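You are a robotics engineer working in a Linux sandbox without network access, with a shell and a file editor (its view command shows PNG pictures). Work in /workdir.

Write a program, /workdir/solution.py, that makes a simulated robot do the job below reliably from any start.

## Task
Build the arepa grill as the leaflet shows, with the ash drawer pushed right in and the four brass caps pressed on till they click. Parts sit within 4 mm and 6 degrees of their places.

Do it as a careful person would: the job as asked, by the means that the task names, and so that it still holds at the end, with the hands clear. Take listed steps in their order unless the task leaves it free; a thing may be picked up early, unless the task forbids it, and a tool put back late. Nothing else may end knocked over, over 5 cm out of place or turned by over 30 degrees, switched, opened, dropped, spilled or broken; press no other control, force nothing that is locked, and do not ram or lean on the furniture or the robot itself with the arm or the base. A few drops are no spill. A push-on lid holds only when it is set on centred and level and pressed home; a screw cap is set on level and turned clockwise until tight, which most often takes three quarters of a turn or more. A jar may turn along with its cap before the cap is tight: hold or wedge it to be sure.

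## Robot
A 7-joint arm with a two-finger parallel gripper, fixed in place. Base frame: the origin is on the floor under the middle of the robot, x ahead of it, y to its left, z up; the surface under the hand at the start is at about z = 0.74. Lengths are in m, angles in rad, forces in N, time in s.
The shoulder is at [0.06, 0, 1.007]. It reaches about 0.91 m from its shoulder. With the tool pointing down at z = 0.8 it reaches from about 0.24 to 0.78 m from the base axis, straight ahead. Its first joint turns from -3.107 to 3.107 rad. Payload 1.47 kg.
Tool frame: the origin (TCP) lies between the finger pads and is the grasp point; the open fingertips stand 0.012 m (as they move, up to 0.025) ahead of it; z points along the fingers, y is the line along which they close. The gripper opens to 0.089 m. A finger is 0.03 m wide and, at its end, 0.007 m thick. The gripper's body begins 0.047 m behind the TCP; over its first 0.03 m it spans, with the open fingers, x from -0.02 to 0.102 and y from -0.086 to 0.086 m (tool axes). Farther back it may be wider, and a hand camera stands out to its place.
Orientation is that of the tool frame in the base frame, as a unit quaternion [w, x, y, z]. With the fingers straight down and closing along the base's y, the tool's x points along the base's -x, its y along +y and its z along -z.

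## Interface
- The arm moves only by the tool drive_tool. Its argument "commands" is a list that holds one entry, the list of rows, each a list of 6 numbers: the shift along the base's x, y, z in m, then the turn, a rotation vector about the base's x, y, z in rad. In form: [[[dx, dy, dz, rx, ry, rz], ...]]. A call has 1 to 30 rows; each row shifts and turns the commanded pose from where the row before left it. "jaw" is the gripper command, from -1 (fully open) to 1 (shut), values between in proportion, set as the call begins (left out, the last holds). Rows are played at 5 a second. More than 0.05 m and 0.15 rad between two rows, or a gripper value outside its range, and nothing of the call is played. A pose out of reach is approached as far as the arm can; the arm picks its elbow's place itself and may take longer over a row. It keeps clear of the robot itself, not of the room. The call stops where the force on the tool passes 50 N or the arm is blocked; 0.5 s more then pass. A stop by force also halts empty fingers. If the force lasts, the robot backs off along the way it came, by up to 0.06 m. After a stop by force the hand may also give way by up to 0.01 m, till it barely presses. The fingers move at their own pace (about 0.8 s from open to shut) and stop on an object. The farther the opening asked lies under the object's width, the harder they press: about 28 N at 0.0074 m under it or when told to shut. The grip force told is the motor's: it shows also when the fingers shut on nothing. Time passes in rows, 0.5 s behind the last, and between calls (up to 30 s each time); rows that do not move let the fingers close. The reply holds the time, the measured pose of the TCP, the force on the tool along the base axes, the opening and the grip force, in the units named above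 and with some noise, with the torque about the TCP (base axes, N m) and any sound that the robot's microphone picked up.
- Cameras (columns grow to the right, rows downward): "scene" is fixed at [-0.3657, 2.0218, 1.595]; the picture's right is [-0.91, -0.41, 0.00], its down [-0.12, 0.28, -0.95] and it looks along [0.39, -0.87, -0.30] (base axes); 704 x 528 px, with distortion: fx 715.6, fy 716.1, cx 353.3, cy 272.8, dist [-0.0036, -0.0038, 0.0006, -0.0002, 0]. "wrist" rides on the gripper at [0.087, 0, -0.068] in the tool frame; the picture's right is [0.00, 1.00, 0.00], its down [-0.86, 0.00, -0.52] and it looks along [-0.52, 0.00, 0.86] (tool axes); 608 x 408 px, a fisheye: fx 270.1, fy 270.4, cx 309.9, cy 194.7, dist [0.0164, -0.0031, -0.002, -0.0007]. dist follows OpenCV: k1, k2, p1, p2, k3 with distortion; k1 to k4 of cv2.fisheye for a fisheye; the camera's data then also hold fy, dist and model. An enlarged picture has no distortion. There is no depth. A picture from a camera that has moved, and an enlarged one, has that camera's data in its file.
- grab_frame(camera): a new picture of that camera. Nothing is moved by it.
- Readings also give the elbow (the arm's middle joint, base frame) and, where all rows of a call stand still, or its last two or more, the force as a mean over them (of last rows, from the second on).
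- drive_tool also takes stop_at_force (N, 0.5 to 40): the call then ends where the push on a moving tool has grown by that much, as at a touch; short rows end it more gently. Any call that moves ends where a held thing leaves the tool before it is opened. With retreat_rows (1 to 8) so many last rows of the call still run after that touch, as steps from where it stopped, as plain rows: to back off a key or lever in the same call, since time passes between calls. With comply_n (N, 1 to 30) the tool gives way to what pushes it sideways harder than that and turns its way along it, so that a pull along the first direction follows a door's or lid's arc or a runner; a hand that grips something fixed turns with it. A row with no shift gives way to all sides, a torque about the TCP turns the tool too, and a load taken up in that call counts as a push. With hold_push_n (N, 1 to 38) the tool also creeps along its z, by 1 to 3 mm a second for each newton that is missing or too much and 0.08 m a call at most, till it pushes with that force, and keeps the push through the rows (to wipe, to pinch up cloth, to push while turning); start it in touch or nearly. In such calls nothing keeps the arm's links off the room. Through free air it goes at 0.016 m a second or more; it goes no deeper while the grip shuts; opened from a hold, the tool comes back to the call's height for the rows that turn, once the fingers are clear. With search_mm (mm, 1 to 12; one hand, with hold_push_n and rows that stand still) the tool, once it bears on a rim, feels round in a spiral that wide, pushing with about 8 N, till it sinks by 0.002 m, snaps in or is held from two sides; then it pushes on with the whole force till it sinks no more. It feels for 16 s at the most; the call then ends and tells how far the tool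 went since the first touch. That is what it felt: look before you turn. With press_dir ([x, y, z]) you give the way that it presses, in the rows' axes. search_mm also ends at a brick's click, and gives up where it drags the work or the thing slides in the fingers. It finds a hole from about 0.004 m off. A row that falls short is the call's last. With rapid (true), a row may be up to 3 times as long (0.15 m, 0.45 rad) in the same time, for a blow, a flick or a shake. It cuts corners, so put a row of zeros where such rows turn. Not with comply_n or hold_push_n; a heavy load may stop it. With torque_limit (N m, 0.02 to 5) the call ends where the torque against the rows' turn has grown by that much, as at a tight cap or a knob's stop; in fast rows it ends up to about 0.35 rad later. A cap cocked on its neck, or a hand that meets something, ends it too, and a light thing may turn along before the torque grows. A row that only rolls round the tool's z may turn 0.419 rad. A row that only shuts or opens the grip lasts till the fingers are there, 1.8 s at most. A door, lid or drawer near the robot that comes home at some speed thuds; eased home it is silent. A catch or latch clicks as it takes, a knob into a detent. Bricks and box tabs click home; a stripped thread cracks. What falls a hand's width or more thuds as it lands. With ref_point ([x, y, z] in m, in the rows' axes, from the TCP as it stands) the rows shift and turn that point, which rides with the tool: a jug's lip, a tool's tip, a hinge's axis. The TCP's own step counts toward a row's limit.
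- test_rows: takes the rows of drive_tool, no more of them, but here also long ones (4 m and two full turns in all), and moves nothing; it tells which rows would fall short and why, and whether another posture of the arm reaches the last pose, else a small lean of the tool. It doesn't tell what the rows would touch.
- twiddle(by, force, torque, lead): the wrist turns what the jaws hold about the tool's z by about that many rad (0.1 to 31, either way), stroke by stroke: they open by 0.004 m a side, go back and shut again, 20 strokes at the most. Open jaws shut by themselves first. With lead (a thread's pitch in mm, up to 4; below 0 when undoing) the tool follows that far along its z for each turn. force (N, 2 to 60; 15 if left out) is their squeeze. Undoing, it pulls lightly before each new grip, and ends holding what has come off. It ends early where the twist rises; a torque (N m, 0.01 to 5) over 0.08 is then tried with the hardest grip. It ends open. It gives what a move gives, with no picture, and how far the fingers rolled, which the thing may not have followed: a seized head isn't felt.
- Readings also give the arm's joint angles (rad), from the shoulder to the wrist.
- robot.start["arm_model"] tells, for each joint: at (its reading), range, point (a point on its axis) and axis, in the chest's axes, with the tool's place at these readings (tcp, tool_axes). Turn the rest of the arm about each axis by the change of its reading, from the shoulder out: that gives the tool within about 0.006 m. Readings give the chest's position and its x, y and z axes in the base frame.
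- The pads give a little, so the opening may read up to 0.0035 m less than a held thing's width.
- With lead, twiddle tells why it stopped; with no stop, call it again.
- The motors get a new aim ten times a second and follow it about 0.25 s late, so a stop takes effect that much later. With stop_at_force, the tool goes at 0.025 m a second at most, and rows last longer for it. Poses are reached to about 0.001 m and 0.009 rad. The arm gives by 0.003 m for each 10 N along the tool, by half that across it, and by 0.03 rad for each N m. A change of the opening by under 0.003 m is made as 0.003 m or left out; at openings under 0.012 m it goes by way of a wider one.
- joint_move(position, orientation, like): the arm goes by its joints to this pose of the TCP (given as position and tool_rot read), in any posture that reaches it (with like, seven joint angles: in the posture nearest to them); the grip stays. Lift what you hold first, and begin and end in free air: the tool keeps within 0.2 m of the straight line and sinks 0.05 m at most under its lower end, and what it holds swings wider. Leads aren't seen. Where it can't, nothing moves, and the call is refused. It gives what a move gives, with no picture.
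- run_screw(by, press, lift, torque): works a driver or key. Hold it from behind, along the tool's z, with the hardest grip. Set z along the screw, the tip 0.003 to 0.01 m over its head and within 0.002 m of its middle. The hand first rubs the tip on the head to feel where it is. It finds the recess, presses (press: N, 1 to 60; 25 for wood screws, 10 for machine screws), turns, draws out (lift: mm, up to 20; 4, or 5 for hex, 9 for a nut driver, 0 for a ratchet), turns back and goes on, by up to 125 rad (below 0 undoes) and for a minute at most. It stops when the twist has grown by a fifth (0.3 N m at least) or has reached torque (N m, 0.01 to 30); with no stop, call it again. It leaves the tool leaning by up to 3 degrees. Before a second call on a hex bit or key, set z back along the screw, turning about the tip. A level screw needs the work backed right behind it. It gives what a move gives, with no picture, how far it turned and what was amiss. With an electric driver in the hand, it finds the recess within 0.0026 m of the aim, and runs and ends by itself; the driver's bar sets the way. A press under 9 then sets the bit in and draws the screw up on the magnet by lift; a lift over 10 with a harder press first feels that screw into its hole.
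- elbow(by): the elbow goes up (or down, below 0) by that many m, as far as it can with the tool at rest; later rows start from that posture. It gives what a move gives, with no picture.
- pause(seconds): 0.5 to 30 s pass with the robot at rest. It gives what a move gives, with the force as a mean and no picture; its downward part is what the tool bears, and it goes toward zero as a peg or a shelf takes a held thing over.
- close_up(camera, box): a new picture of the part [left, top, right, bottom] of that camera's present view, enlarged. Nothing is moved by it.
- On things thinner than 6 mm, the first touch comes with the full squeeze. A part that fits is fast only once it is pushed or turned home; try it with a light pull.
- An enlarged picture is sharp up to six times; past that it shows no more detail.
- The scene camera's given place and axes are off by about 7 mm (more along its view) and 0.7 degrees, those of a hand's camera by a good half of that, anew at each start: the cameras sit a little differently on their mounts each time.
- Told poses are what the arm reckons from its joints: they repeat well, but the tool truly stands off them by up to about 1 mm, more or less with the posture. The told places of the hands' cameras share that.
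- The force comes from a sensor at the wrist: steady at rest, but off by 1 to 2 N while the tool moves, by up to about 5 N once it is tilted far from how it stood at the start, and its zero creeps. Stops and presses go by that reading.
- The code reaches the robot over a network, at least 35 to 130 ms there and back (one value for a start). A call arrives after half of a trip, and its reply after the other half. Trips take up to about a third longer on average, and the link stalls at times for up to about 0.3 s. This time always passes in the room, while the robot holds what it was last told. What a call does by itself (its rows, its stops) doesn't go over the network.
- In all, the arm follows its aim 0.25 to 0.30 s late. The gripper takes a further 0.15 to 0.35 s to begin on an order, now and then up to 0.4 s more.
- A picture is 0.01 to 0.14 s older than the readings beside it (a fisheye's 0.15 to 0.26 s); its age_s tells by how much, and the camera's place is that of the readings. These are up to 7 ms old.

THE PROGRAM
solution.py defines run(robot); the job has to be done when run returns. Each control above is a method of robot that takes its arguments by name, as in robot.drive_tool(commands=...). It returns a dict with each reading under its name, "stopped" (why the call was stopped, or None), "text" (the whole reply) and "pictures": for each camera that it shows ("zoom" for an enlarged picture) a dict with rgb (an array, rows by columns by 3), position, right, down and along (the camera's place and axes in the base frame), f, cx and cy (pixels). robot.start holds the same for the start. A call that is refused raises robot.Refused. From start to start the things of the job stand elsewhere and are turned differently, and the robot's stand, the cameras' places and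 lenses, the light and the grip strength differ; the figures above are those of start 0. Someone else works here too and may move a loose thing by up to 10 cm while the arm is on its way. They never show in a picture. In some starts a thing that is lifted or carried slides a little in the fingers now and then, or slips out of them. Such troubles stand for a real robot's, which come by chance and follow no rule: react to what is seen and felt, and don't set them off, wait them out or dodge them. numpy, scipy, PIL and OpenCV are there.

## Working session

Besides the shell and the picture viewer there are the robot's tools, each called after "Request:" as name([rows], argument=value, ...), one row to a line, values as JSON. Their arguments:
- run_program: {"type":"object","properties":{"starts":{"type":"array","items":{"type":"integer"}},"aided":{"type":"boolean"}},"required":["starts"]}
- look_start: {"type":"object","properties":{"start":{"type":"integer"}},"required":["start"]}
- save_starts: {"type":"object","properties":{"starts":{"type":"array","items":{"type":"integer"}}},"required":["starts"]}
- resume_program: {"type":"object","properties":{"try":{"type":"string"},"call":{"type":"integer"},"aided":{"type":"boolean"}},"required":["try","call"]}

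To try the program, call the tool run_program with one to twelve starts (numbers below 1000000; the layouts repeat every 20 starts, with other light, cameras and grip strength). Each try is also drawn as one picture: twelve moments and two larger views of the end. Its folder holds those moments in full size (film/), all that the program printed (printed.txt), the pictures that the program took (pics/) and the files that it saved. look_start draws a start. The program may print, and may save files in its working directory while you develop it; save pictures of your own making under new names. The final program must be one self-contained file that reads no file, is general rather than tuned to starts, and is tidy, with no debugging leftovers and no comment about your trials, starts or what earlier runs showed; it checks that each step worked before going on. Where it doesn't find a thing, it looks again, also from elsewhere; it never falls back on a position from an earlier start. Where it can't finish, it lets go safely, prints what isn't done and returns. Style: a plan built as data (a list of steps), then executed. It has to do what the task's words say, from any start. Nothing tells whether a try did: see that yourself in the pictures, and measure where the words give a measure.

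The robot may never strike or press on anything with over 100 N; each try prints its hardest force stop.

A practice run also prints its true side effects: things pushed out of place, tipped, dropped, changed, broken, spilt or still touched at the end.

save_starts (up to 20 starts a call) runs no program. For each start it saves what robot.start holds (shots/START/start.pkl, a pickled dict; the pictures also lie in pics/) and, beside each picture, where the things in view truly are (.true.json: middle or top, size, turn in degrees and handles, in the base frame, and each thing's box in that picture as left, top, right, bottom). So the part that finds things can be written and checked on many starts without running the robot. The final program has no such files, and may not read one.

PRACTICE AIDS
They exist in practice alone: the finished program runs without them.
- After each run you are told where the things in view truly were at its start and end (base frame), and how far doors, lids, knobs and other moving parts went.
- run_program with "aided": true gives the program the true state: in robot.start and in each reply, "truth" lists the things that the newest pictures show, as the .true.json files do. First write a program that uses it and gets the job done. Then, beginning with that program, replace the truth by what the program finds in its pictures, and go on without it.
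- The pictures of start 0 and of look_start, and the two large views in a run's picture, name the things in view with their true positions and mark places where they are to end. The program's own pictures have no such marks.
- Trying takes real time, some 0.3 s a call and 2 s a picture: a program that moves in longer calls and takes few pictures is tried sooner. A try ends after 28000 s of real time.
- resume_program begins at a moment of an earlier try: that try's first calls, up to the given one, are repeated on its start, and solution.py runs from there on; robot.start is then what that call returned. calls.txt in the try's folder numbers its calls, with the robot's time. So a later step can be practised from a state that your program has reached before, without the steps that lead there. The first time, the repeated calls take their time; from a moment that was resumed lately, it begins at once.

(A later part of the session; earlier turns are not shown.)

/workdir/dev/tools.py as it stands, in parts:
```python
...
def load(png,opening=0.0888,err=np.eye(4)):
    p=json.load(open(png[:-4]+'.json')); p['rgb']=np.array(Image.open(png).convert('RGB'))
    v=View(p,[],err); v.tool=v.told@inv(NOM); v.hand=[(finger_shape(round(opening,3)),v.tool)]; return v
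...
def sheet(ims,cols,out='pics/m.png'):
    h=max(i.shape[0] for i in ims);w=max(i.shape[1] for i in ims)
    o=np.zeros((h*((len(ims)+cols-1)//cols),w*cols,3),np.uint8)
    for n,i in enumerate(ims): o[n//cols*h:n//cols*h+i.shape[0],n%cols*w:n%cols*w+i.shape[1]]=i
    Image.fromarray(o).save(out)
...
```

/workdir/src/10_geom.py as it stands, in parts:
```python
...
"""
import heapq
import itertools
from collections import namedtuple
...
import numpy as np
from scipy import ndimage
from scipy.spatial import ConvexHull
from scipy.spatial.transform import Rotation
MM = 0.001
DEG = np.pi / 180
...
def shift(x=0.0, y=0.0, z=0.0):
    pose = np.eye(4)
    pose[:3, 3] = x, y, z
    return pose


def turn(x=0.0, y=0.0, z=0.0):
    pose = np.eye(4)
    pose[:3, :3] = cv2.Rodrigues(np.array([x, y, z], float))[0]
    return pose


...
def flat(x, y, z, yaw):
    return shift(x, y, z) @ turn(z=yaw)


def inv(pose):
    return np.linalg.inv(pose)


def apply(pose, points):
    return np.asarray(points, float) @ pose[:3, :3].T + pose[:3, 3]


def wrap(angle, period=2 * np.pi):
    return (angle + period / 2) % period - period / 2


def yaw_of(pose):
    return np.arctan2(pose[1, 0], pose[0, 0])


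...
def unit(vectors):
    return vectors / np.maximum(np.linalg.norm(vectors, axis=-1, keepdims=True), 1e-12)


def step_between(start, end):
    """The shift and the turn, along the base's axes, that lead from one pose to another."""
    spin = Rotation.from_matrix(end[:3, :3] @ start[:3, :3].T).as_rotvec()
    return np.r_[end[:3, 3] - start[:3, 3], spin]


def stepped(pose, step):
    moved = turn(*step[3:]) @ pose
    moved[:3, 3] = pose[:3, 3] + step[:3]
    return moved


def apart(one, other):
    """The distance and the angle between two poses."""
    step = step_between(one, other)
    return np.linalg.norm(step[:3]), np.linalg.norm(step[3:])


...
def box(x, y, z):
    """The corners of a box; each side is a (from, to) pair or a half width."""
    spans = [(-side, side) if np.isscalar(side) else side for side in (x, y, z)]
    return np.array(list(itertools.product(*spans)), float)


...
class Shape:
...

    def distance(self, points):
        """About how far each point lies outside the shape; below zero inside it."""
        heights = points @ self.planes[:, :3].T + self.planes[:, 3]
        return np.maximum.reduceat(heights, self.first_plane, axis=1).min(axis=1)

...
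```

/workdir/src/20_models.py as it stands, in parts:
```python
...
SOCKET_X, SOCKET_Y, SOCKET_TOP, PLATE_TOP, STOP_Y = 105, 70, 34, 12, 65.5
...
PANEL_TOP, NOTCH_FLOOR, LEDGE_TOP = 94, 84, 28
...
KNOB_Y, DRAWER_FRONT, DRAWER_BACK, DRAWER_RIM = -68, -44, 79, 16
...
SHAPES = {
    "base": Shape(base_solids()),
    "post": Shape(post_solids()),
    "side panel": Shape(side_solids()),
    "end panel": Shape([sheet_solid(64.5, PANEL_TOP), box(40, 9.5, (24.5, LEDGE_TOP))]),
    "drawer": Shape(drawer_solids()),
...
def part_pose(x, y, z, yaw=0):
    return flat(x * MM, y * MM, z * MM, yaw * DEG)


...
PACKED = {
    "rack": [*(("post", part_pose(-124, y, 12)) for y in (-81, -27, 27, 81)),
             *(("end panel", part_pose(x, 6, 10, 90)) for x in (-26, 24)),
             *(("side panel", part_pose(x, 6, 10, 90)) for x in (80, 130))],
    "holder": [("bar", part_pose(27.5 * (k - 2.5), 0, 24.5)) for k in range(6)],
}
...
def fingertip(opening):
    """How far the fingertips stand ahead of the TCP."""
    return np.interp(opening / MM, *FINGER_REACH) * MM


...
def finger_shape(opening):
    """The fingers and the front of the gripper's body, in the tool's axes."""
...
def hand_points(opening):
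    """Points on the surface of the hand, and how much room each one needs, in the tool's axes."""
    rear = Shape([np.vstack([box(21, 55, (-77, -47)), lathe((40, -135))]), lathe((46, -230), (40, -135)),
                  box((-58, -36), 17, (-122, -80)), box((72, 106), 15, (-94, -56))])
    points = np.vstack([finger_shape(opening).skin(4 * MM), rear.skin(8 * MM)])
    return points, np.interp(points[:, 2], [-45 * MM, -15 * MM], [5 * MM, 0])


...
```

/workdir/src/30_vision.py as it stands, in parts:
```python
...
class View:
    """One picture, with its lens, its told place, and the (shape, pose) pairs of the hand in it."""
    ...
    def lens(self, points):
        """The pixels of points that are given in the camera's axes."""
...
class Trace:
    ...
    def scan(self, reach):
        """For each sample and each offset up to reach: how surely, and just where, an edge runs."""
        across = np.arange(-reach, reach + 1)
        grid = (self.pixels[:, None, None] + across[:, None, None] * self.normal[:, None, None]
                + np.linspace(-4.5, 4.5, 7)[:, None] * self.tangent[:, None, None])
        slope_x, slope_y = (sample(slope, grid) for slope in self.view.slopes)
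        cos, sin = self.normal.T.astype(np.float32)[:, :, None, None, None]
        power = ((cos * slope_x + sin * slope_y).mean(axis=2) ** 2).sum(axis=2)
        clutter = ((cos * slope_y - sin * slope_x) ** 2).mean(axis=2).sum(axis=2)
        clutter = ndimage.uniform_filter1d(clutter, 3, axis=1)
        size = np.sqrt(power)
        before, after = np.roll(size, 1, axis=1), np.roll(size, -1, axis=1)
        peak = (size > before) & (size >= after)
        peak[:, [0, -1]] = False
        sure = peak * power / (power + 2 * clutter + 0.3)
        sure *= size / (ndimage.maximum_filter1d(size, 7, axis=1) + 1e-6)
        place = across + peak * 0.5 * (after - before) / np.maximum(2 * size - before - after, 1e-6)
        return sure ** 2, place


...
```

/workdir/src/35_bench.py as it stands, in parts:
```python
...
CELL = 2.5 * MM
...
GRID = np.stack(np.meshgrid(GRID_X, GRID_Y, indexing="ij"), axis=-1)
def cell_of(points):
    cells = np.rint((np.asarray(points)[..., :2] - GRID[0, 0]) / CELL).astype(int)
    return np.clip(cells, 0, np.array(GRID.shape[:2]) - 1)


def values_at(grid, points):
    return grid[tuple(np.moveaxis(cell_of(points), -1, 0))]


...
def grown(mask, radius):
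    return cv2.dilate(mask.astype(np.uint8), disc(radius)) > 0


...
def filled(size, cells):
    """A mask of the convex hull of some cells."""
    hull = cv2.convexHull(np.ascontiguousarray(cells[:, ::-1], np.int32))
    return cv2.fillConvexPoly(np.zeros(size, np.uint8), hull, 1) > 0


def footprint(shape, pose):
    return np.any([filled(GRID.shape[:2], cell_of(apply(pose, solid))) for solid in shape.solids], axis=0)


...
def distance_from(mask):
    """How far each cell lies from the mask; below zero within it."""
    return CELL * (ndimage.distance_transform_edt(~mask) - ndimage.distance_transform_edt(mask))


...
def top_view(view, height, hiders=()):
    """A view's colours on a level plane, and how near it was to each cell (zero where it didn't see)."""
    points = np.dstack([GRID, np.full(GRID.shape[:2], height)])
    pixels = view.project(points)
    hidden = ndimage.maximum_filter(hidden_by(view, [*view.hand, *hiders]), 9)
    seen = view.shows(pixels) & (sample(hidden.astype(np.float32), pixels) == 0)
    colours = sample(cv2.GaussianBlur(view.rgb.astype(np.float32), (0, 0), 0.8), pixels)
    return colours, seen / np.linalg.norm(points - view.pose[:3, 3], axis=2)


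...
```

View /workdir/pics/m.png

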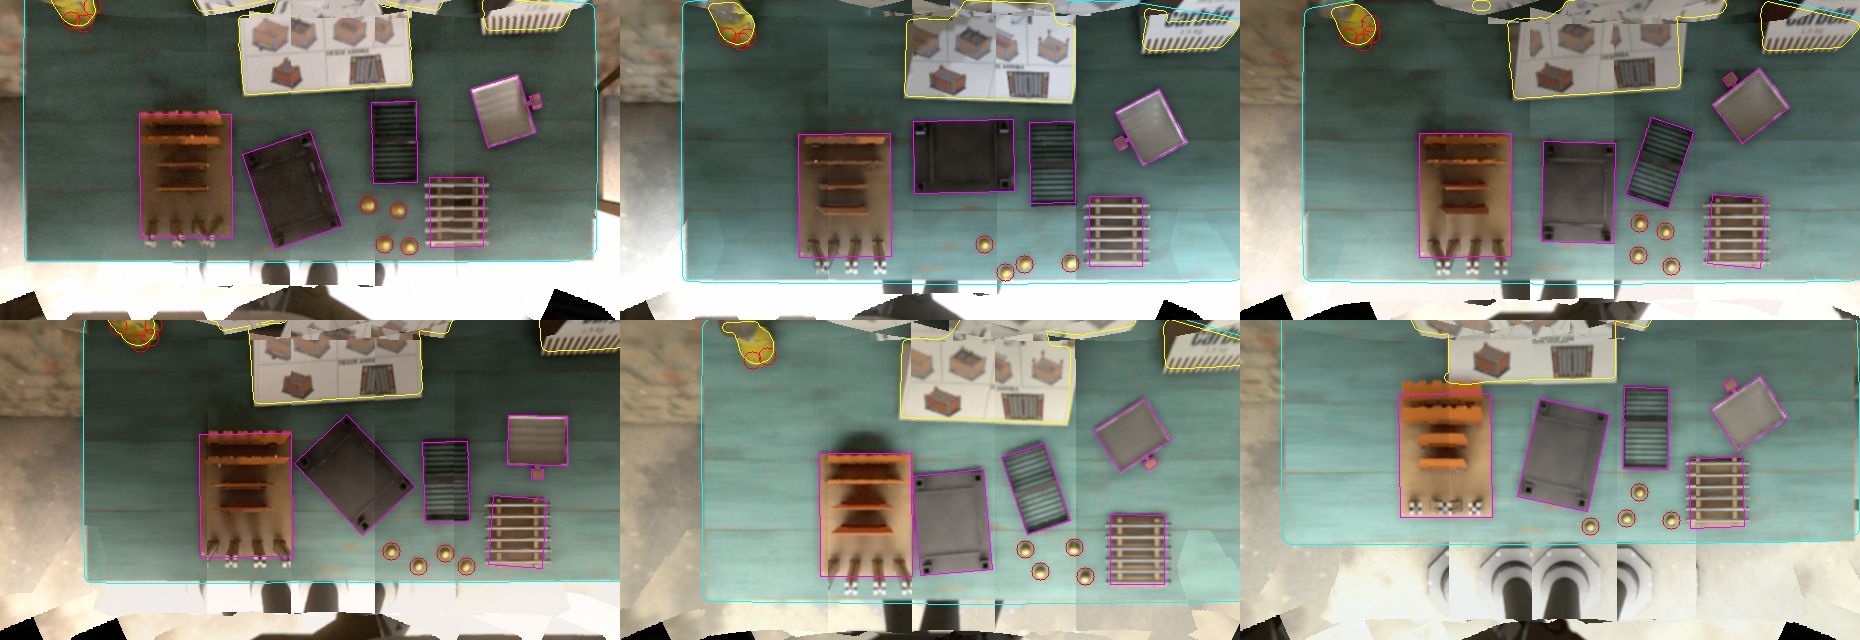

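```bash
cd /workdir && cat > src/40_arm.py <<'E'

# ------------------------------------------------------------------------------------------ arm

FULL_OPENING = 0.0888
SHOULDER = np.array([0.06, 0.0, 1.007])
CAMERA_SLANT = 31 * DEG
STILL = np.zeros(6)


class Trouble(Exception):
    """A step did not go as it should."""


def hand(point, yaw, lean=0.0):
    """A tool pose, fingers down. The camera is on the side that yaw points to; lean swings the
    fingers toward that side."""
    return flat(*point, yaw) @ turn(x=np.pi) @ turn(y=lean)


def heading(tool):
    """The yaw of a tool pose."""
    return np.arctan2(tool[0, 1], -tool[1, 1])


def bearing(pose):
    """The direction from the shoulder to a pose, seen from above."""
    return np.arctan2(pose[1, 3], pose[0, 3] - SHOULDER[0])


def wrist_roll(tool):
    """About how far the last joint is turned in this pose."""
    return wrap(bearing(tool @ shift(z=-0.2)) - heading(tool))


def stretch(tool):
    """How far the wrist is from the shoulder in this pose."""
    axis = tool[:3, 2]
    out = tool[:3, 3] - 0.247 * axis - SHOULDER
    return np.hypot(np.linalg.norm(np.cross(out, axis)) - 0.076, out @ axis)


def within_reach(tool):
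    return 0.14 < stretch(tool) < 0.638 and abs(wrist_roll(tool)) < 163 * DEG


def pulled_in(tool):
    """The pose, shifted level toward the arm's base, or away from it, as far as the reach demands."""
    for _ in range(100):
        if 0.16 < stretch(tool) < 0.638:
            break
        tool = shift(*np.sign(0.4 - stretch(tool)) * 4 * MM * unit(tool[:2, 3] - SHOULDER[:2])) @ tool
    return tool


class Arm:
    """The robot's controls in terms of poses."""

    def __init__(self, robot):
        self.robot = robot
        self.read(robot.start)
        self.aim = self.pose
        self.mount_error = np.eye(4)
        self.wide = View(robot.start["pictures"]["wrist"], [], self.mount_error)
        self.mount = inv(self.pose) @ self.wide.told

    def read(self, reply):
        self.pose = shift(*reply["position"])
        self.pose[:3, :3] = Rotation.from_quat(np.roll(reply["tool_rot"], -1)).as_matrix()
        self.opening = reply["grip_width"]
        self.force = np.array(reply.get("mean force", reply["wrist_force"]))
        self.roll = reply["joint angles"][-1]
        self.stopped, self.text = reply["stopped"], reply["text"]

    def drive(self, rows, **options):
        """Plays the rows; tells whether all of them were played and reached."""
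        for first in range(0, len(rows), 30):
            some = rows[first:first + 30]
            self.read(self.robot.drive_tool(commands=[[list(map(float, row)) for row in some]], **options))
            if self.stopped or "out of reach" in self.text:
                self.aim = self.pose
                return False
            for row in some:
                self.aim = stepped(self.aim, row)
        return True

    def rows_through(self, goals, pace):
        """Rows that lead through the poses, each leg eased in and out, within the wrist's roll."""
        rows, start, roll = [], self.aim, self.roll
        for goal in goals:
            swing = wrap(heading(goal) - heading(start))
            roll += wrap(wrist_roll(goal) - wrist_roll(start) + swing) - swing
            if abs(roll) > 185 * DEG:
                swing, roll = swing + np.sign(roll) * 2 * np.pi, wrap(roll)
            rest = step_between(start, stepped(goal, np.r_[0, 0, 0, 0, 0, -swing]))
            count = int(max(np.linalg.norm(rest[:3]) / 0.048, (abs(swing) + np.linalg.norm(rest[3:])) / 0.145) / pace) + 1
            shares = np.r_[0.5, np.ones(count - 1), 0.5] if count > 1 else np.ones(1)
            last = start
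            for done in np.cumsum(shares) / shares.sum():
                here = stepped(stepped(start, rest * done), np.r_[0, 0, 0, 0, 0, swing * done])
                rows.append(step_between(last, here))
                last = here
            start = goal
        return rows

    def move(self, *goals, pace=1.0, opening=None):
        """Goes through free air and comes to rest."""
        options = {} if opening is None else {"jaw": 1 - 2 * opening / FULL_OPENING}
        if not self.drive(self.rows_through(goals, pace) + [STILL, STILL], **options):
            raise Trouble("the arm was stopped on its way" if self.stopped else "a pose is out of reach")
        self.aim = self.pose

    def settle(self, goal):
        """Goes through free air to a pose near by, and corrects what is left over."""
        for _ in range(3):
            distance, angle = apart(self.pose, goal)
            if distance < 0.35 * MM and angle < 0.2 * DEG:
                break
            self.move(goal, pace=0.5)

    def feel(self, goal, force, stride=5 * MM, **options):
        """Goes straight and slowly toward a pose till the push has grown by force; tells whether
        it got there."""
        step = step_between(self.aim, goal)
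        count = int(max(np.linalg.norm(step[:3]) / stride, np.linalg.norm(step[3:]) / 0.05)) + 1
        return self.drive([step / count] * count, stop_at_force=force, **options)

    def grip(self, opening):
        self.drive([STILL], jaw=1 - 2 * opening / FULL_OPENING)

    def unfold(self, goal):
        """Goes to a pose with the elbow straight up, whatever the posture was."""
        like = [float(bearing(goal)), 0, 0, 1.5, 0, 1.5, float(wrist_roll(goal))]
        orientation = np.roll(Rotation.from_matrix(goal[:3, :3]).as_quat(), 1)
        self.read(self.robot.joint_move(position=goal[:3, 3].tolist(), orientation=orientation.tolist(), like=like))
        self.aim = self.pose

    def view(self, picture):
        return View(picture, [(finger_shape(round(self.opening, 3)), self.pose)], self.mount_error)

    def look(self):
        """The hand camera's whole picture."""
        self.wide = self.view(self.robot.grab_frame(camera="wrist")["pictures"]["wrist"])
        self.mount = inv(self.pose) @ self.wide.told
        return self.wide

    def look_at(self, points, margin=8):
        """An enlarged picture that holds the points."""
        size = np.array(self.wide.rgb.shape[1::-1])
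        pixels = self.wide.lens(apply(inv(self.pose @ self.mount @ self.mount_error), points))
        pixels = np.clip(pixels, self.wide.centre - 190, self.wide.centre + 190)
        middle = (pixels.min(axis=0) + pixels.max(axis=0)) / 2
        half = np.maximum(np.ptp(pixels, axis=0) / 2 + margin, 45)
        frame = np.r_[np.maximum(middle - half, 0), np.minimum(middle + half, size)]
        return self.view(self.robot.close_up(camera="wrist", box=[int(v) for v in frame])["pictures"]["zoom"])
E
cat > src/45_scene.py <<'E'

# ------------------------------------------------------------------------------- what is known

class Thing:
    """A part or a fixture. Its pose is kept relative to what carries it, if anything does."""

    def __init__(self, name, pose, carrier=None):
        self.name, self.shape, self.carrier = name, SHAPES[name], carrier
        self.pose = pose

    @property
    def pose(self):
        return self.local if self.carrier is None else self.carrier.pose @ self.local

    @pose.setter
    def pose(self, pose):
        self.local = pose if self.carrier is None else inv(self.carrier.pose) @ pose

    def hand_over(self, carrier):
        pose, self.carrier = self.pose, carrier
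        self.pose = pose

    def corners(self):
        return apply(self.pose, self.shape.corners)


class Scene:
    """The things of the job, the bench's top, and the clutter that has to be left alone."""

    CLUTTER_HEIGHT = 0.22

    def __init__(self, height):
        self.height, self.things = height, []
        self.to_edge = self.to_clutter = np.ones(GRID.shape[:2])

    def named(self, *names):
        return [thing for thing in self.things if thing.name in names]

    def group(self, thing):
        """A thing and all that it carries."""
        return [other for other in self.things if thing in (other, other.carrier)]

    def solids(self, without=()):
        return [(thing.shape, thing.pose) for thing in self.things if thing not in without]

    def cover(self, things):
        return np.any([np.zeros(GRID.shape[:2], bool)] + [footprint(t.shape, t.pose) for t in things], axis=0)

    def room(self, tool, opening, solids):
        """How much room the hand has to spare among the solids, the clutter and the bench."""
        points, needed = hand_points(round(opening, 3))
        points = apply(tool, points)
        above = points[:, 2] - self.height
        gaps = np.minimum(above, np.maximum(values_at(self.to_clutter, points) - 10 * MM, above - self.CLUTTER_HEIGHT))
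        for shape, pose in solids:
            local = apply(inv(pose), points)
            near = np.flatnonzero(shape.beside(local, 20 * MM))
            gaps[near] = np.minimum(gaps[near], shape.distance(local[near]))
        return (gaps - needed).min()


# ---------------------------------------------------------------------------------------- grips

# pose: the tool's pose in the part. strain: the same while a slot still holds the part askew.
Grip = namedtuple("Grip", "cost pose strain width opening")


def grips(point, yaws, width, opening, leans=(0,), cost=0.0):
    """Grips with the fingertips at a point of a part; millimetres and degrees."""
    poses = [(lean, hand(np.array(point) * MM, yaw * DEG, lean * DEG) @ shift(z=-fingertip(width * MM)))
             for yaw in yaws for lean in leans]
    return [Grip(cost + abs(lean) / 30, pose, pose, width * MM, opening * MM) for lean, pose in poses]


def panel_grips():
    """Grips on a panel's top edge. Those that lean, sit off centre or use up the slot's play reach farther."""
    found = []
    for yaw, (lean, depth), offset in itertools.product((0, 180), ((0, 32), (25, 24), (45, 15)), (0, 25)):
        along = (25 * np.sin(lean * DEG) - offset) * np.cos(yaw * DEG)
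        plain = grips((along, 0, PANEL_TOP - depth), [yaw], 3, 26, [lean], offset / 25)[0]
        found.append(plain)
        for side, skew in itertools.product((-1, 1), (0, 4, 8, 11)):
            pivot = shift(*plain.pose[:3, 3])
            strain = (turn(x=side * 2.5 * DEG) @ pivot @ turn(z=side * np.cos(yaw * DEG) * skew * DEG)
                      @ inv(pivot) @ plain.pose)
            found.append(plain._replace(cost=plain.cost + 0.7 + skew / 5, strain=strain))
    return found


def wall_grips():
    """Grips on the drawer's walls; they do to carry it, but not to slide it in."""
    walls = [((0, DRAWER_BACK - 1.3), 0, 1.0), ((0, DRAWER_FRONT + 1.3), 0, 1.0), ((73.5, 14), 90, 0.8), ((-73.5, 14), 90, 0.8)]
    found = []
    for (middle, along, length), side, lean, offset in itertools.product(walls, (0, 180), (0, 20, 35, 48), (0, 20, 42)):
        yaw = (along + side) * DEG
        x, y = np.array(middle) + (12 - offset * length) * np.array([np.cos(yaw), np.sin(yaw)])
        found += grips((x, y, 4.5 + 15 * np.sin(lean * DEG)), [along + side], 2.6, 26, [lean], 0.5 + offset / 25)
    return found


# grips: those with which the part can be put in its place. turns: the yaws that leave it looking the
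# same. entry: how far above its seat it meets the grill. lift: how far it is drawn out of its packing.
Kind = namedtuple("Kind", "grips turns entry lift")
QUARTERS, HALVES, TWELFTHS = range(0, 360, 90), (0, 180), range(0, 360, 30)
KINDS = {
    "post": Kind(grips((0, 0, 78), QUARTERS, 22, 42), QUARTERS, 20 * MM, 25 * MM),
    "side panel": Kind(panel_grips(), HALVES, 95 * MM, 25 * MM),
    "end panel": Kind(panel_grips(), HALVES, 95 * MM, 25 * MM),
    "drawer": Kind(grips((0, KNOB_Y + 1, 7.5), [-90], 29.4, 50, (-18,)), [0], 10 * MM, 10 * MM),
    "grate": Kind(grips((0, 0, 22), (90, 270), 11.4, 40, (0, 20)), HALVES, 67 * MM, 10 * MM),
    "bar": Kind(grips((0, 0, -6), (90, 270), 9.8, 20), HALVES, 10 * MM, 15 * MM),
    "cap": Kind(grips((0, 0, 3), TWELFTHS, 28, 48), TWELFTHS, 8 * MM, 10 * MM),
}
CARRYING_GRIPS = {name: kind.grips for name, kind in KINDS.items()} | {"drawer": KINDS["drawer"].grips + wall_grips()}
BACK_OFF = shift(z=-35 * MM)


def usable(scene, grip, tool, solids, rise):
    """Whether the hand can come to a pose, work there, and rise from it."""
    return (all(within_reach(pose) for pose in (tool, tool @ BACK_OFF, shift(z=rise) @ tool))
            and scene.room(tool, grip.opening, solids) > 0)


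def choose_grip(scene, part, choices, goals, start=None):
    """The best grip that serves where the part is and at one of the goals, with that goal; or None."""
    kind, others = KINDS[part.name], scene.solids(without=[part])
    start = part.pose if start is None else start
    pairs = [(grip.cost + 0.3 * abs(wrist_roll(start @ grip.pose)) + 0.3 * abs(wrist_roll(goal @ grip.pose)), i, j)
             for i, grip in enumerate(choices) if within_reach(start @ grip.strain) for j, goal in enumerate(goals)]
    ruled_out = set()
    for _, i, j in sorted(pairs):
        grip, goal = choices[i], goals[j]
        if i in ruled_out or not usable(scene, grip, start @ grip.strain, [*others, (part.shape, start)], kind.lift):
            ruled_out.add(i)
        elif usable(scene, grip, goal @ grip.pose, [*others, (part.shape, goal)], kind.entry + 20 * MM):
            return grip, goal
    return None


# ------------------------------------------------------------------------- room on the bench

COARSE = GRID[::2, ::2]


def lattice(x, y, spacing=12):
    """Points that fill a rectangle, given as for box()."""
    (x0, y0, _), (x1, y1, _) = box(x, y, 0)[[0, -1]]
    xs, ys = (np.linspace(a, b, int((b - a) / spacing) + 2) for a, b in ((x0, x1), (y0, y1)))
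    return MM * np.array([(x, y, 0) for x in xs for y in ys])


def least_under(field, points, yaws):
    """For each yaw and each coarse cell: the field's least value under the points, laid there."""
    field, result = field[::2, ::2].astype(np.float32), []
    for yaw in yaws:
        cells = np.rint(apply(turn(z=yaw), points)[:, :2] / (2 * CELL)).astype(int)
        kernel = np.zeros([2 * np.abs(cells).max() + 1] * 2, np.uint8)
        kernel[tuple((cells + len(kernel) // 2).T)] = 1
        result.append(cv2.erode(field, kernel))
    return np.array(result)


def free_spots(scene, part, kept_free):
    """Poses in which a part can lie on the bench with room round it, the nearest first."""
    others = [thing for thing in scene.things if thing is not part]
    field = np.minimum.reduce([distance_from(scene.cover(others)), distance_from(kept_free) + 15 * MM,
                               scene.to_clutter - 15 * MM, scene.to_edge + 10 * MM])
    low, high = part.shape.corners.min(axis=0) / MM, part.shape.corners.max(axis=0) / MM
    yaws = yaw_of(part.pose) + (np.zeros(1) if part.name == "cap" else np.array(TWELFTHS) * DEG)
    room = least_under(field, lattice((low[0], high[0]), (low[1], high[1])), yaws)[:, ::4, ::4]
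    places = COARSE[::4, ::4]
    out = np.linalg.norm(places - SHOULDER[:2], axis=2)
    cost = (np.linalg.norm(places - part.pose[:2, 3], axis=2) + 0.05 * np.abs(wrap(yaws - yaws[0]))[:, None, None]
            + 10 * np.maximum(45 * MM - room, 0) + 3 * np.maximum(out - 0.58, 0))
    spots = np.argwhere((room > 22 * MM) & (out > 0.28) & (out < 0.7))
    return [flat(*places[i, j], scene.height, yaws[k]) for k, i, j in spots[np.argsort(cost[tuple(spots.T)])]]


BASE_AREA = lattice(125, 90)
LANE_AREA = lattice(78, (-245, -90))
DRAWER_SEAT = part_pose(0, STOP_Y - 2.5 - DRAWER_BACK, PLATE_TOP)
DRAWER_RUN = 145 * MM


def workable(base):
    """Whether the arm reaches all of the grill, and can slide the drawer in, with the base so posed."""
    knob = base @ DRAWER_SEAT @ KINDS["drawer"].grips[0].pose
    entry = base @ shift(y=-DRAWER_RUN, z=0.06) @ DRAWER_SEAT @ KINDS["drawer"].grips[0].pose
    corners = apply(base, box(SOCKET_X, SOCKET_Y, (240, 240))[::2] * MM)
    return (max(abs(wrist_roll(knob)), abs(wrist_roll(entry))) < 155 * DEG and 0.18 < stretch(entry) < 0.6
            and all(stretch(hand(corner, 0)) < 0.62 for corner in corners))


def base_route(scene):
    """Poses along which the base is dragged to where it can be built up, with its lane free.

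    The route keeps off what is fixed. Caps and the grate are gone round where that is cheap."""
    base = scene.named("base")[0]
    yaws = yaw_of(base.pose) + np.arange(0, 360, 5) * DEG
    small = scene.named("cap", "grate")
    fixed = np.minimum(distance_from(scene.cover([t for t in scene.things if t not in small + [base]])),
                       scene.to_clutter - 10 * MM)
    caps, grate = (distance_from(scene.cover(scene.named(name))) for name in ("cap", "grate"))

    def lack(field, area, wanted):
        return np.clip(1 - least_under(field, area, yaws) / wanted, 0, 1)

    room = least_under(fixed, BASE_AREA, yaws)
    start = (0, *np.rint((base.pose[:2, 3] - COARSE[0, 0]) / (2 * CELL)).astype(int))
    near = np.linalg.norm(COARSE - base.pose[:2, 3], axis=2) < 0.3
    on_top = scene.to_edge[::2, ::2] > min(0.09, scene.to_edge[::2, ::2][start[1:]] - 5 * MM)
    allowed = (room > min(room[start], 3 * MM) - 3 * MM) & near & on_top
    toll = (1 + 25 * np.clip(1 - room / 0.02, 0, 1.5) ** 2
            + 8 * lack(caps, BASE_AREA, 0.02) ** 2 + 8 * lack(grate, BASE_AREA, 0.02) ** 2)
    nodes = np.full(room.shape, -1)
    nodes[allowed] = np.arange(allowed.sum())
    links = []
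    for move in itertools.product((0, 1), (-1, 0, 1), (-1, 0, 1)):
        if move > (0, 0, 0):
            other = np.roll(nodes, move, axis=(0, 1, 2))
            both = allowed & (other >= 0)
            links.append((np.linalg.norm(np.multiply(move, (8, 5, 5))) * MM * toll[both], nodes[both], other[both]))
    lengths, *ends = map(np.concatenate, zip(*links))
    graph = sparse.csr_matrix((lengths, ends), shape=(allowed.sum(),) * 2)
    way, before = csgraph.dijkstra(graph, directed=False, indices=nodes[start], return_predecessors=True)
    unfit = (3 * lack(fixed, BASE_AREA, 0.025) ** 2 + 6 * lack(fixed, LANE_AREA, 0.02)
             + 3 * lack(scene.to_clutter, BASE_AREA, 0.075) + 3 * lack(scene.to_edge, BASE_AREA, 0.01)
             + 0.5 * lack(caps - 0.04, BASE_AREA, 0.02) + 0.5 * lack(caps, LANE_AREA, 0.03)
             + 0.5 * lack(grate, BASE_AREA, 0.025) + 0.5 * lack(grate, LANE_AREA, 0.02))
    cells = np.argwhere(allowed)
    facing = np.abs(wrap(yaws + 90 * DEG))[cells[:, 0]] < 60 * DEG
    for node in np.argsort(np.where(facing, way + 2 * unfit[allowed], np.inf))[:facing.sum()]:
        k, i, j = cells[node]
        if np.isfinite(way[node]) and workable(flat(*COARSE[i, j], scene.height, yaws[k])):
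            path = [node]
            while before[path[-1]] >= 0:
                path.append(before[path[-1]])
            k, i, j = cells[path[::-1]].T
            places = np.column_stack([COARSE[i, j] - COARSE[start[1:]] + base.pose[:2, 3], np.unwrap(yaws[k])])
            places = ndimage.gaussian_filter1d(np.pad(places, ((3, 3), (0, 0)), mode="edge"), 1.2, axis=0, mode="nearest")
            return [flat(x, y, scene.height, yaw) for x, y, yaw in places]
    raise Trouble("there is no room to build the grill")


def working_area(route):
    """The cells that the base sweeps on its route, and those that the hand needs round its last pose."""
    def area(pose, points):
        return filled(GRID.shape[:2], cell_of(apply(pose, points)))

    swept = grown(np.any([area(pose, BASE_AREA) for pose in route], axis=0) | area(route[-1], LANE_AREA), 6 * MM)
    return swept, grown(area(route[-1], BASE_AREA), 40 * MM)
E
python - <<'E'
s=open('/workdir/src/10_geom.py').read()
s=s.replace("import heapq\n","").replace("from scipy import ndimage\n","from scipy import ndimage, sparse\nfrom scipy.sparse import csgraph\n")
s=s.replace('''    def distance(self, points):''','''    def beside(self, points, margin):
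        """Which points lie within a margin of the shape's bounding box."""
        return (np.abs(points - self.middle) < np.ptp(self.corners, axis=0) / 2 + margin).all(axis=1)

    def distance(self, points):''')
open('/workdir/src/10_geom.py','w').write(s)
s=open('/workdir/src/35_bench.py').read()
s=s.replace('''    return CELL * (ndimage.distance_transform_edt(~mask) - ndimage.distance_transform_edt(mask))''','''    if not mask.any():
        return np.ones(mask.shape)
    return CELL * (ndimage.distance_transform_edt(~mask) - ndimage.distance_transform_edt(mask))''')
open('/workdir/src/35_bench.py','w').write(s)
E
cat > dev/t3.py <<'E'
exec(open('dev/tools.py').read())
import time
def mk(things,top,cl):
    sc=Scene(.74)
    for n,P in things:
        t=Thing(n,P); sc.things.append(t)
        sc.things+=[Thing(m,P@L,t) for m,L in PACKED.get(n,())]
    sc.to_edge=distance_from(~top); sc.to_clutter=distance_from(cl); return sc
ims=[]
for s,(things,top,cl) in pickle.load(open('data/maps.pkl','rb')).items():
    sc=mk(things,top,cl); t=time.time(); r=base_route(sc); t=time.time()-t
    sw,ring=working_area(r)
    im=np.zeros(top.shape+(3,),np.uint8); im[top]=60; im[cl]=(200,200,0); im[ring]=(40,40,110); im[sw]=(60,60,160); im[sc.cover(sc.things)]+=np.array((90,50,0),np.uint8)
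    for P,c in [(p,(120,120,200)) for p in r[::4]]+[(r[-1],(0,255,0))]:
        cv2.polylines(im,[cell_of(apply(P,box(125,90,0)[[0,2,6,4]]*MM))[:,::-1].astype(np.int32)],True,c)
    way=[x for x in sc.named('cap','grate') if (sc.cover([x])&(sw|ring if x.name=='cap' else sw)).any()]
    for x in way:
        for spot in free_spots(sc,x,sw|ring):
            if choose_grip(sc,x,CARRYING_GRIPS[x.name],[spot]): x.pose=spot; im[sc.cover([x])]=(255,0,0); break
    B=sc.named('base')[0]; B.pose=r[-1]
    print(s,len(r),r[-1][:2,3].round(3),round(yaw_of(r[-1])/DEG),[x.name for x in way],'%.1fs'%t)
    ims.append(im[20:340,30:650][::-1,::-1])
sheet(ims,3)
E
python dev/t3.py
```

```text
0 17 [0.558 0.022] -111 [] 2.0s
2 40 [ 0.557 -0.081] -74 ['cap', 'cap', 'cap'] 2.5s
5 29 [ 0.533 -0.147] -131 ['grate', 'cap', 'cap', 'cap'] 3.0s
7 19 [ 0.596 -0.118] -82 ['cap'] 2.6s
8 35 [ 0.572 -0.122] -85 ['grate'] 2.4s
13 24 [ 0.595 -0.049] -128 ['cap', 'cap', 'cap'] 2.3s<string>:206: RuntimeWarning: overflow encountered in divide
```

View /workdir/pics/m.png

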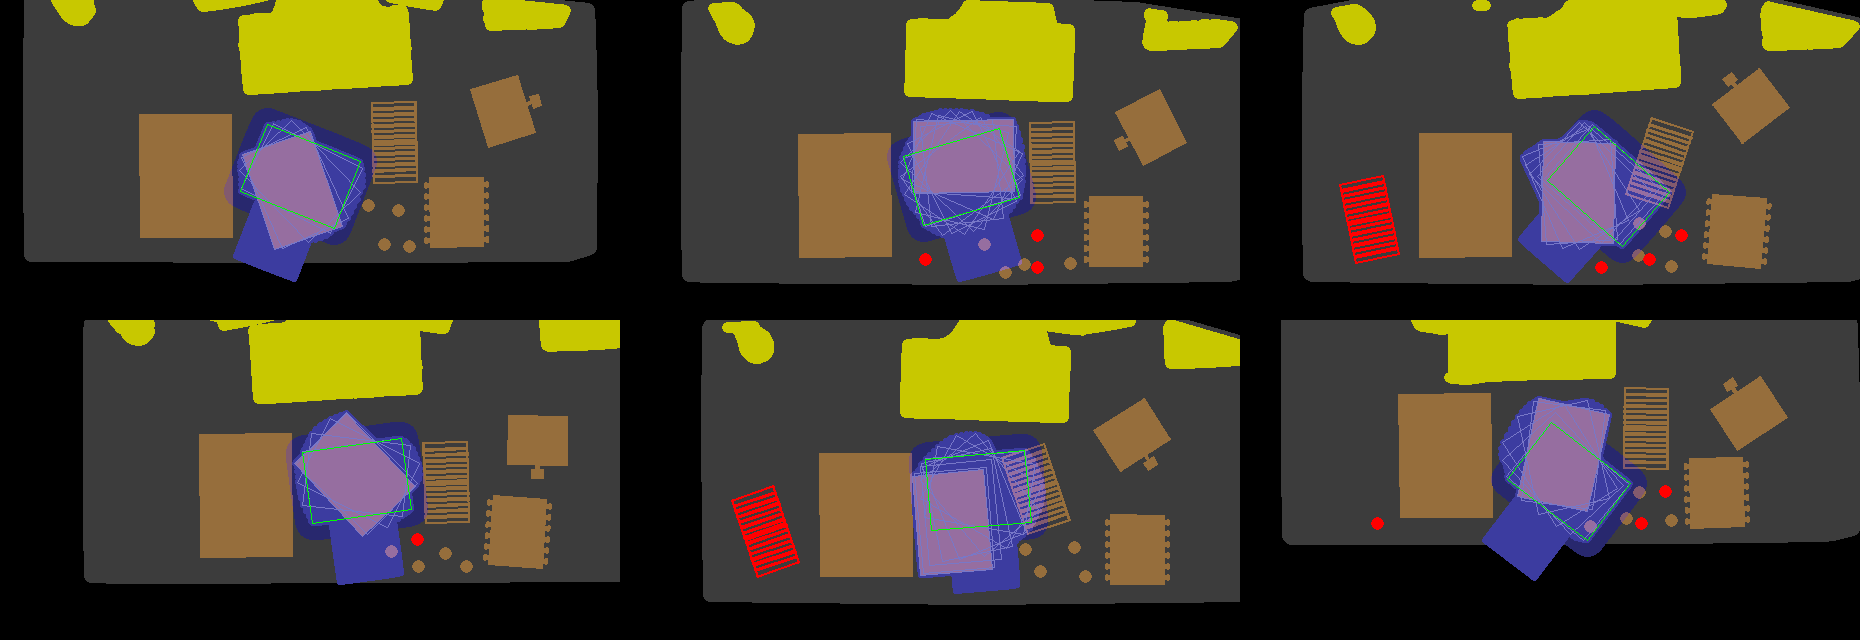

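```bash
cd /workdir && python - <<'E'
s=open('src/45_scene.py').read()
a=s.index('def base_route'); b=s.index('def working_area')
s=s[:a]+'''def shortest_ways(allowed, toll, start):
    """Over the allowed (yaw, x, y) cells: the cost of the way to each from start, and the cell before it."""
    nodes = np.full(allowed.shape, -1)
    nodes[allowed] = np.arange(len(toll))
    links = []
    for move in itertools.product((0, 1), (-1, 0, 1), (-1, 0, 1)):
        if move > (0, 0, 0):
            other = np.roll(nodes, move, axis=(0, 1, 2))[allowed]
            linked = np.flatnonzero(other >= 0)
            links.append((np.linalg.norm(np.multiply(move, (8, 5, 5))) * MM * toll[linked], linked, other[linked]))
    lengths, *ends = map(np.concatenate, zip(*links))
    graph = sparse.csr_matrix((lengths, ends), shape=(len(toll), len(toll)))
    return csgraph.dijkstra(graph, directed=False, indices=nodes[start], return_predecessors=True)


def base_route(scene):
    """Poses along which the base is dragged to where it can be built up, with the drawer's lane free.

    The route keeps off what is fixed. Caps and the grate are gone round where that is cheap."""
    base = scene.named("base")[0]
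    yaws = yaw_of(base.pose) + np.arange(0, 360, 5) * DEG
    fixed = scene.cover([thing for thing in scene.things if thing.name not in ("base", "cap", "grate")])
    fixed = np.minimum(distance_from(fixed), scene.to_clutter - 10 * MM)
    grate = distance_from(scene.cover(scene.named("grate")))
    room, inland = least_under(fixed, BASE_AREA, yaws), scene.to_edge[::2, ::2]
    start = (0, *np.rint((base.pose[:2, 3] - COARSE[0, 0]) / (2 * CELL)).astype(int))
    allowed = ((room > min(room[start], 3 * MM) - 3 * MM) & (inland > min(0.09, inland[start[1:]] - 5 * MM))
               & (np.linalg.norm(COARSE - base.pose[:2, 3], axis=2) < 0.3))
    k, i, j = np.nonzero(allowed)
    places, angles = COARSE[i, j] - COARSE[start[1:]] + base.pose[:2, 3], yaws[k]

    def lack(field, area, wanted):
        return np.clip(1 - least_under(field, area, yaws)[allowed] / wanted, 0, 1)

    def caps_near(area, wanted):
        count = 0
        for cap in scene.named("cap"):
            local = ((cap.pose[:2, 3] - places) @ [1, 1j]) * np.exp(-1j * angles)
            local = np.column_stack([local.real, local.imag])
            gap = np.linalg.norm(local - np.clip(local, area[0, :2], area[-1, :2]), axis=1)
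            count = count + np.clip((wanted - gap) / (12 * MM) + 1, 0, 1)
        return count

    toll = (1 + 25 * np.clip(1 - room[allowed] / 0.02, 0, 1.5) ** 2 + 6 * caps_near(BASE_AREA, 0.022)
            + 8 * lack(grate, BASE_AREA, 0.02) ** 2)
    way, before = shortest_ways(allowed, toll, start)
    unfit = (6 * lack(fixed, BASE_AREA, 0.025) ** 2 + 12 * lack(fixed, LANE_AREA, 0.02)
             + 6 * lack(scene.to_clutter, BASE_AREA, 0.07) + 6 * lack(scene.to_edge, BASE_AREA, 0.01)
             + 0.8 * (caps_near(BASE_AREA, 0.056) + caps_near(LANE_AREA, 0.022))
             + lack(grate, BASE_AREA, 0.02) + lack(grate, LANE_AREA, 0.02))
    goals = np.flatnonzero((np.abs(wrap(angles + 90 * DEG)) < 70 * DEG) & np.isfinite(way))
    for node in goals[np.argsort((way + unfit)[goals])]:
        if workable(flat(*places[node], scene.height, angles[node])):
            path = [node]
            while before[path[0]] >= 0:
                path.insert(0, before[path[0]])
            steps = np.pad(np.column_stack([places[path], np.unwrap(angles[path])]), ((3, 3), (0, 0)), mode="edge")
            return [flat(x, y, scene.height, yaw) for x, y, yaw in ndimage.gaussian_filter1d(steps, 1.2, axis=0)]
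    raise Trouble("there is no room to build the grill")


'''+s[b:]
open('src/45_scene.py','w').write(s)
s=open('src/30_vision.py').read()
s=s.replace("place = across + peak * 0.5 * (after - before) / np.maximum(2 * size - before - after, 1e-6)","place = across + peak * 0.5 * (after - before) / np.maximum(2 * size - before - after, 1e-6)")
open('src/30_vision.py','w').write(s)
s=open('src/35_bench.py').read()
s=s.replace("    return colours, seen / np.linalg.norm(points - view.pose[:3, 3], axis=2)","    return colours, seen / np.linalg.norm(points - view.pose[:3, 3], axis=2)")
open('src/35_bench.py','w').write(s)
E
python -W error dev/t3.py 2>&1 | tail -12; grep -n "" src/45_scene.py | sed -n 200,210p
```

```text
ResourceWarning: unclosed file <_io.TextIOWrapper name='/workdir/src/45_scene.py' mode='r' encoding='UTF-8'>
Exception ignored in: <_io.FileIO name='data/maps.pkl' mode='rb' closefd=True>
Traceback (most recent call last):
  File "/workdir/dev/t3.py", line 10, in <module>
    for s,(things,top,cl) in pickle.load(open('data/maps.pkl','rb')).items():
ResourceWarning: unclosed file <_io.BufferedReader name='data/maps.pkl'>
0 18 [0.563 0.022] -111 [] 1.9s
2 41 [ 0.572 -0.076] -79 ['cap'] 2.0s
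5 30 [ 0.573 -0.077] -76 ['grate', 'cap'] 2.0s
7 19 [ 0.596 -0.113] -82 ['cap'] 1.4s
8 36 [ 0.577 -0.122] -85 ['grate'] 1.4s
13 25 [ 0.6   -0.024] -118 ['cap'] 1.3s
200:        if move > (0, 0, 0):
201:            other = np.roll(nodes, move, axis=(0, 1, 2))[allowed]
202:            linked = np.flatnonzero(other >= 0)
203:            links.append((np.linalg.norm(np.multiply(move, (8, 5, 5))) * MM * toll[linked], linked, other[linked]))
204:    lengths, *ends = map(np.concatenate, zip(*links))
205:    graph = sparse.csr_matrix((lengths, ends), shape=(len(toll), len(toll)))
206:    return csgraph.dijkstra(graph, directed=False, indices=nodes[start], return_predecessors=True)
207:
208:
209:def base_route(scene):
210:    """Poses along which the base is dragged to where it can be built up, with the drawer's lane free.
```

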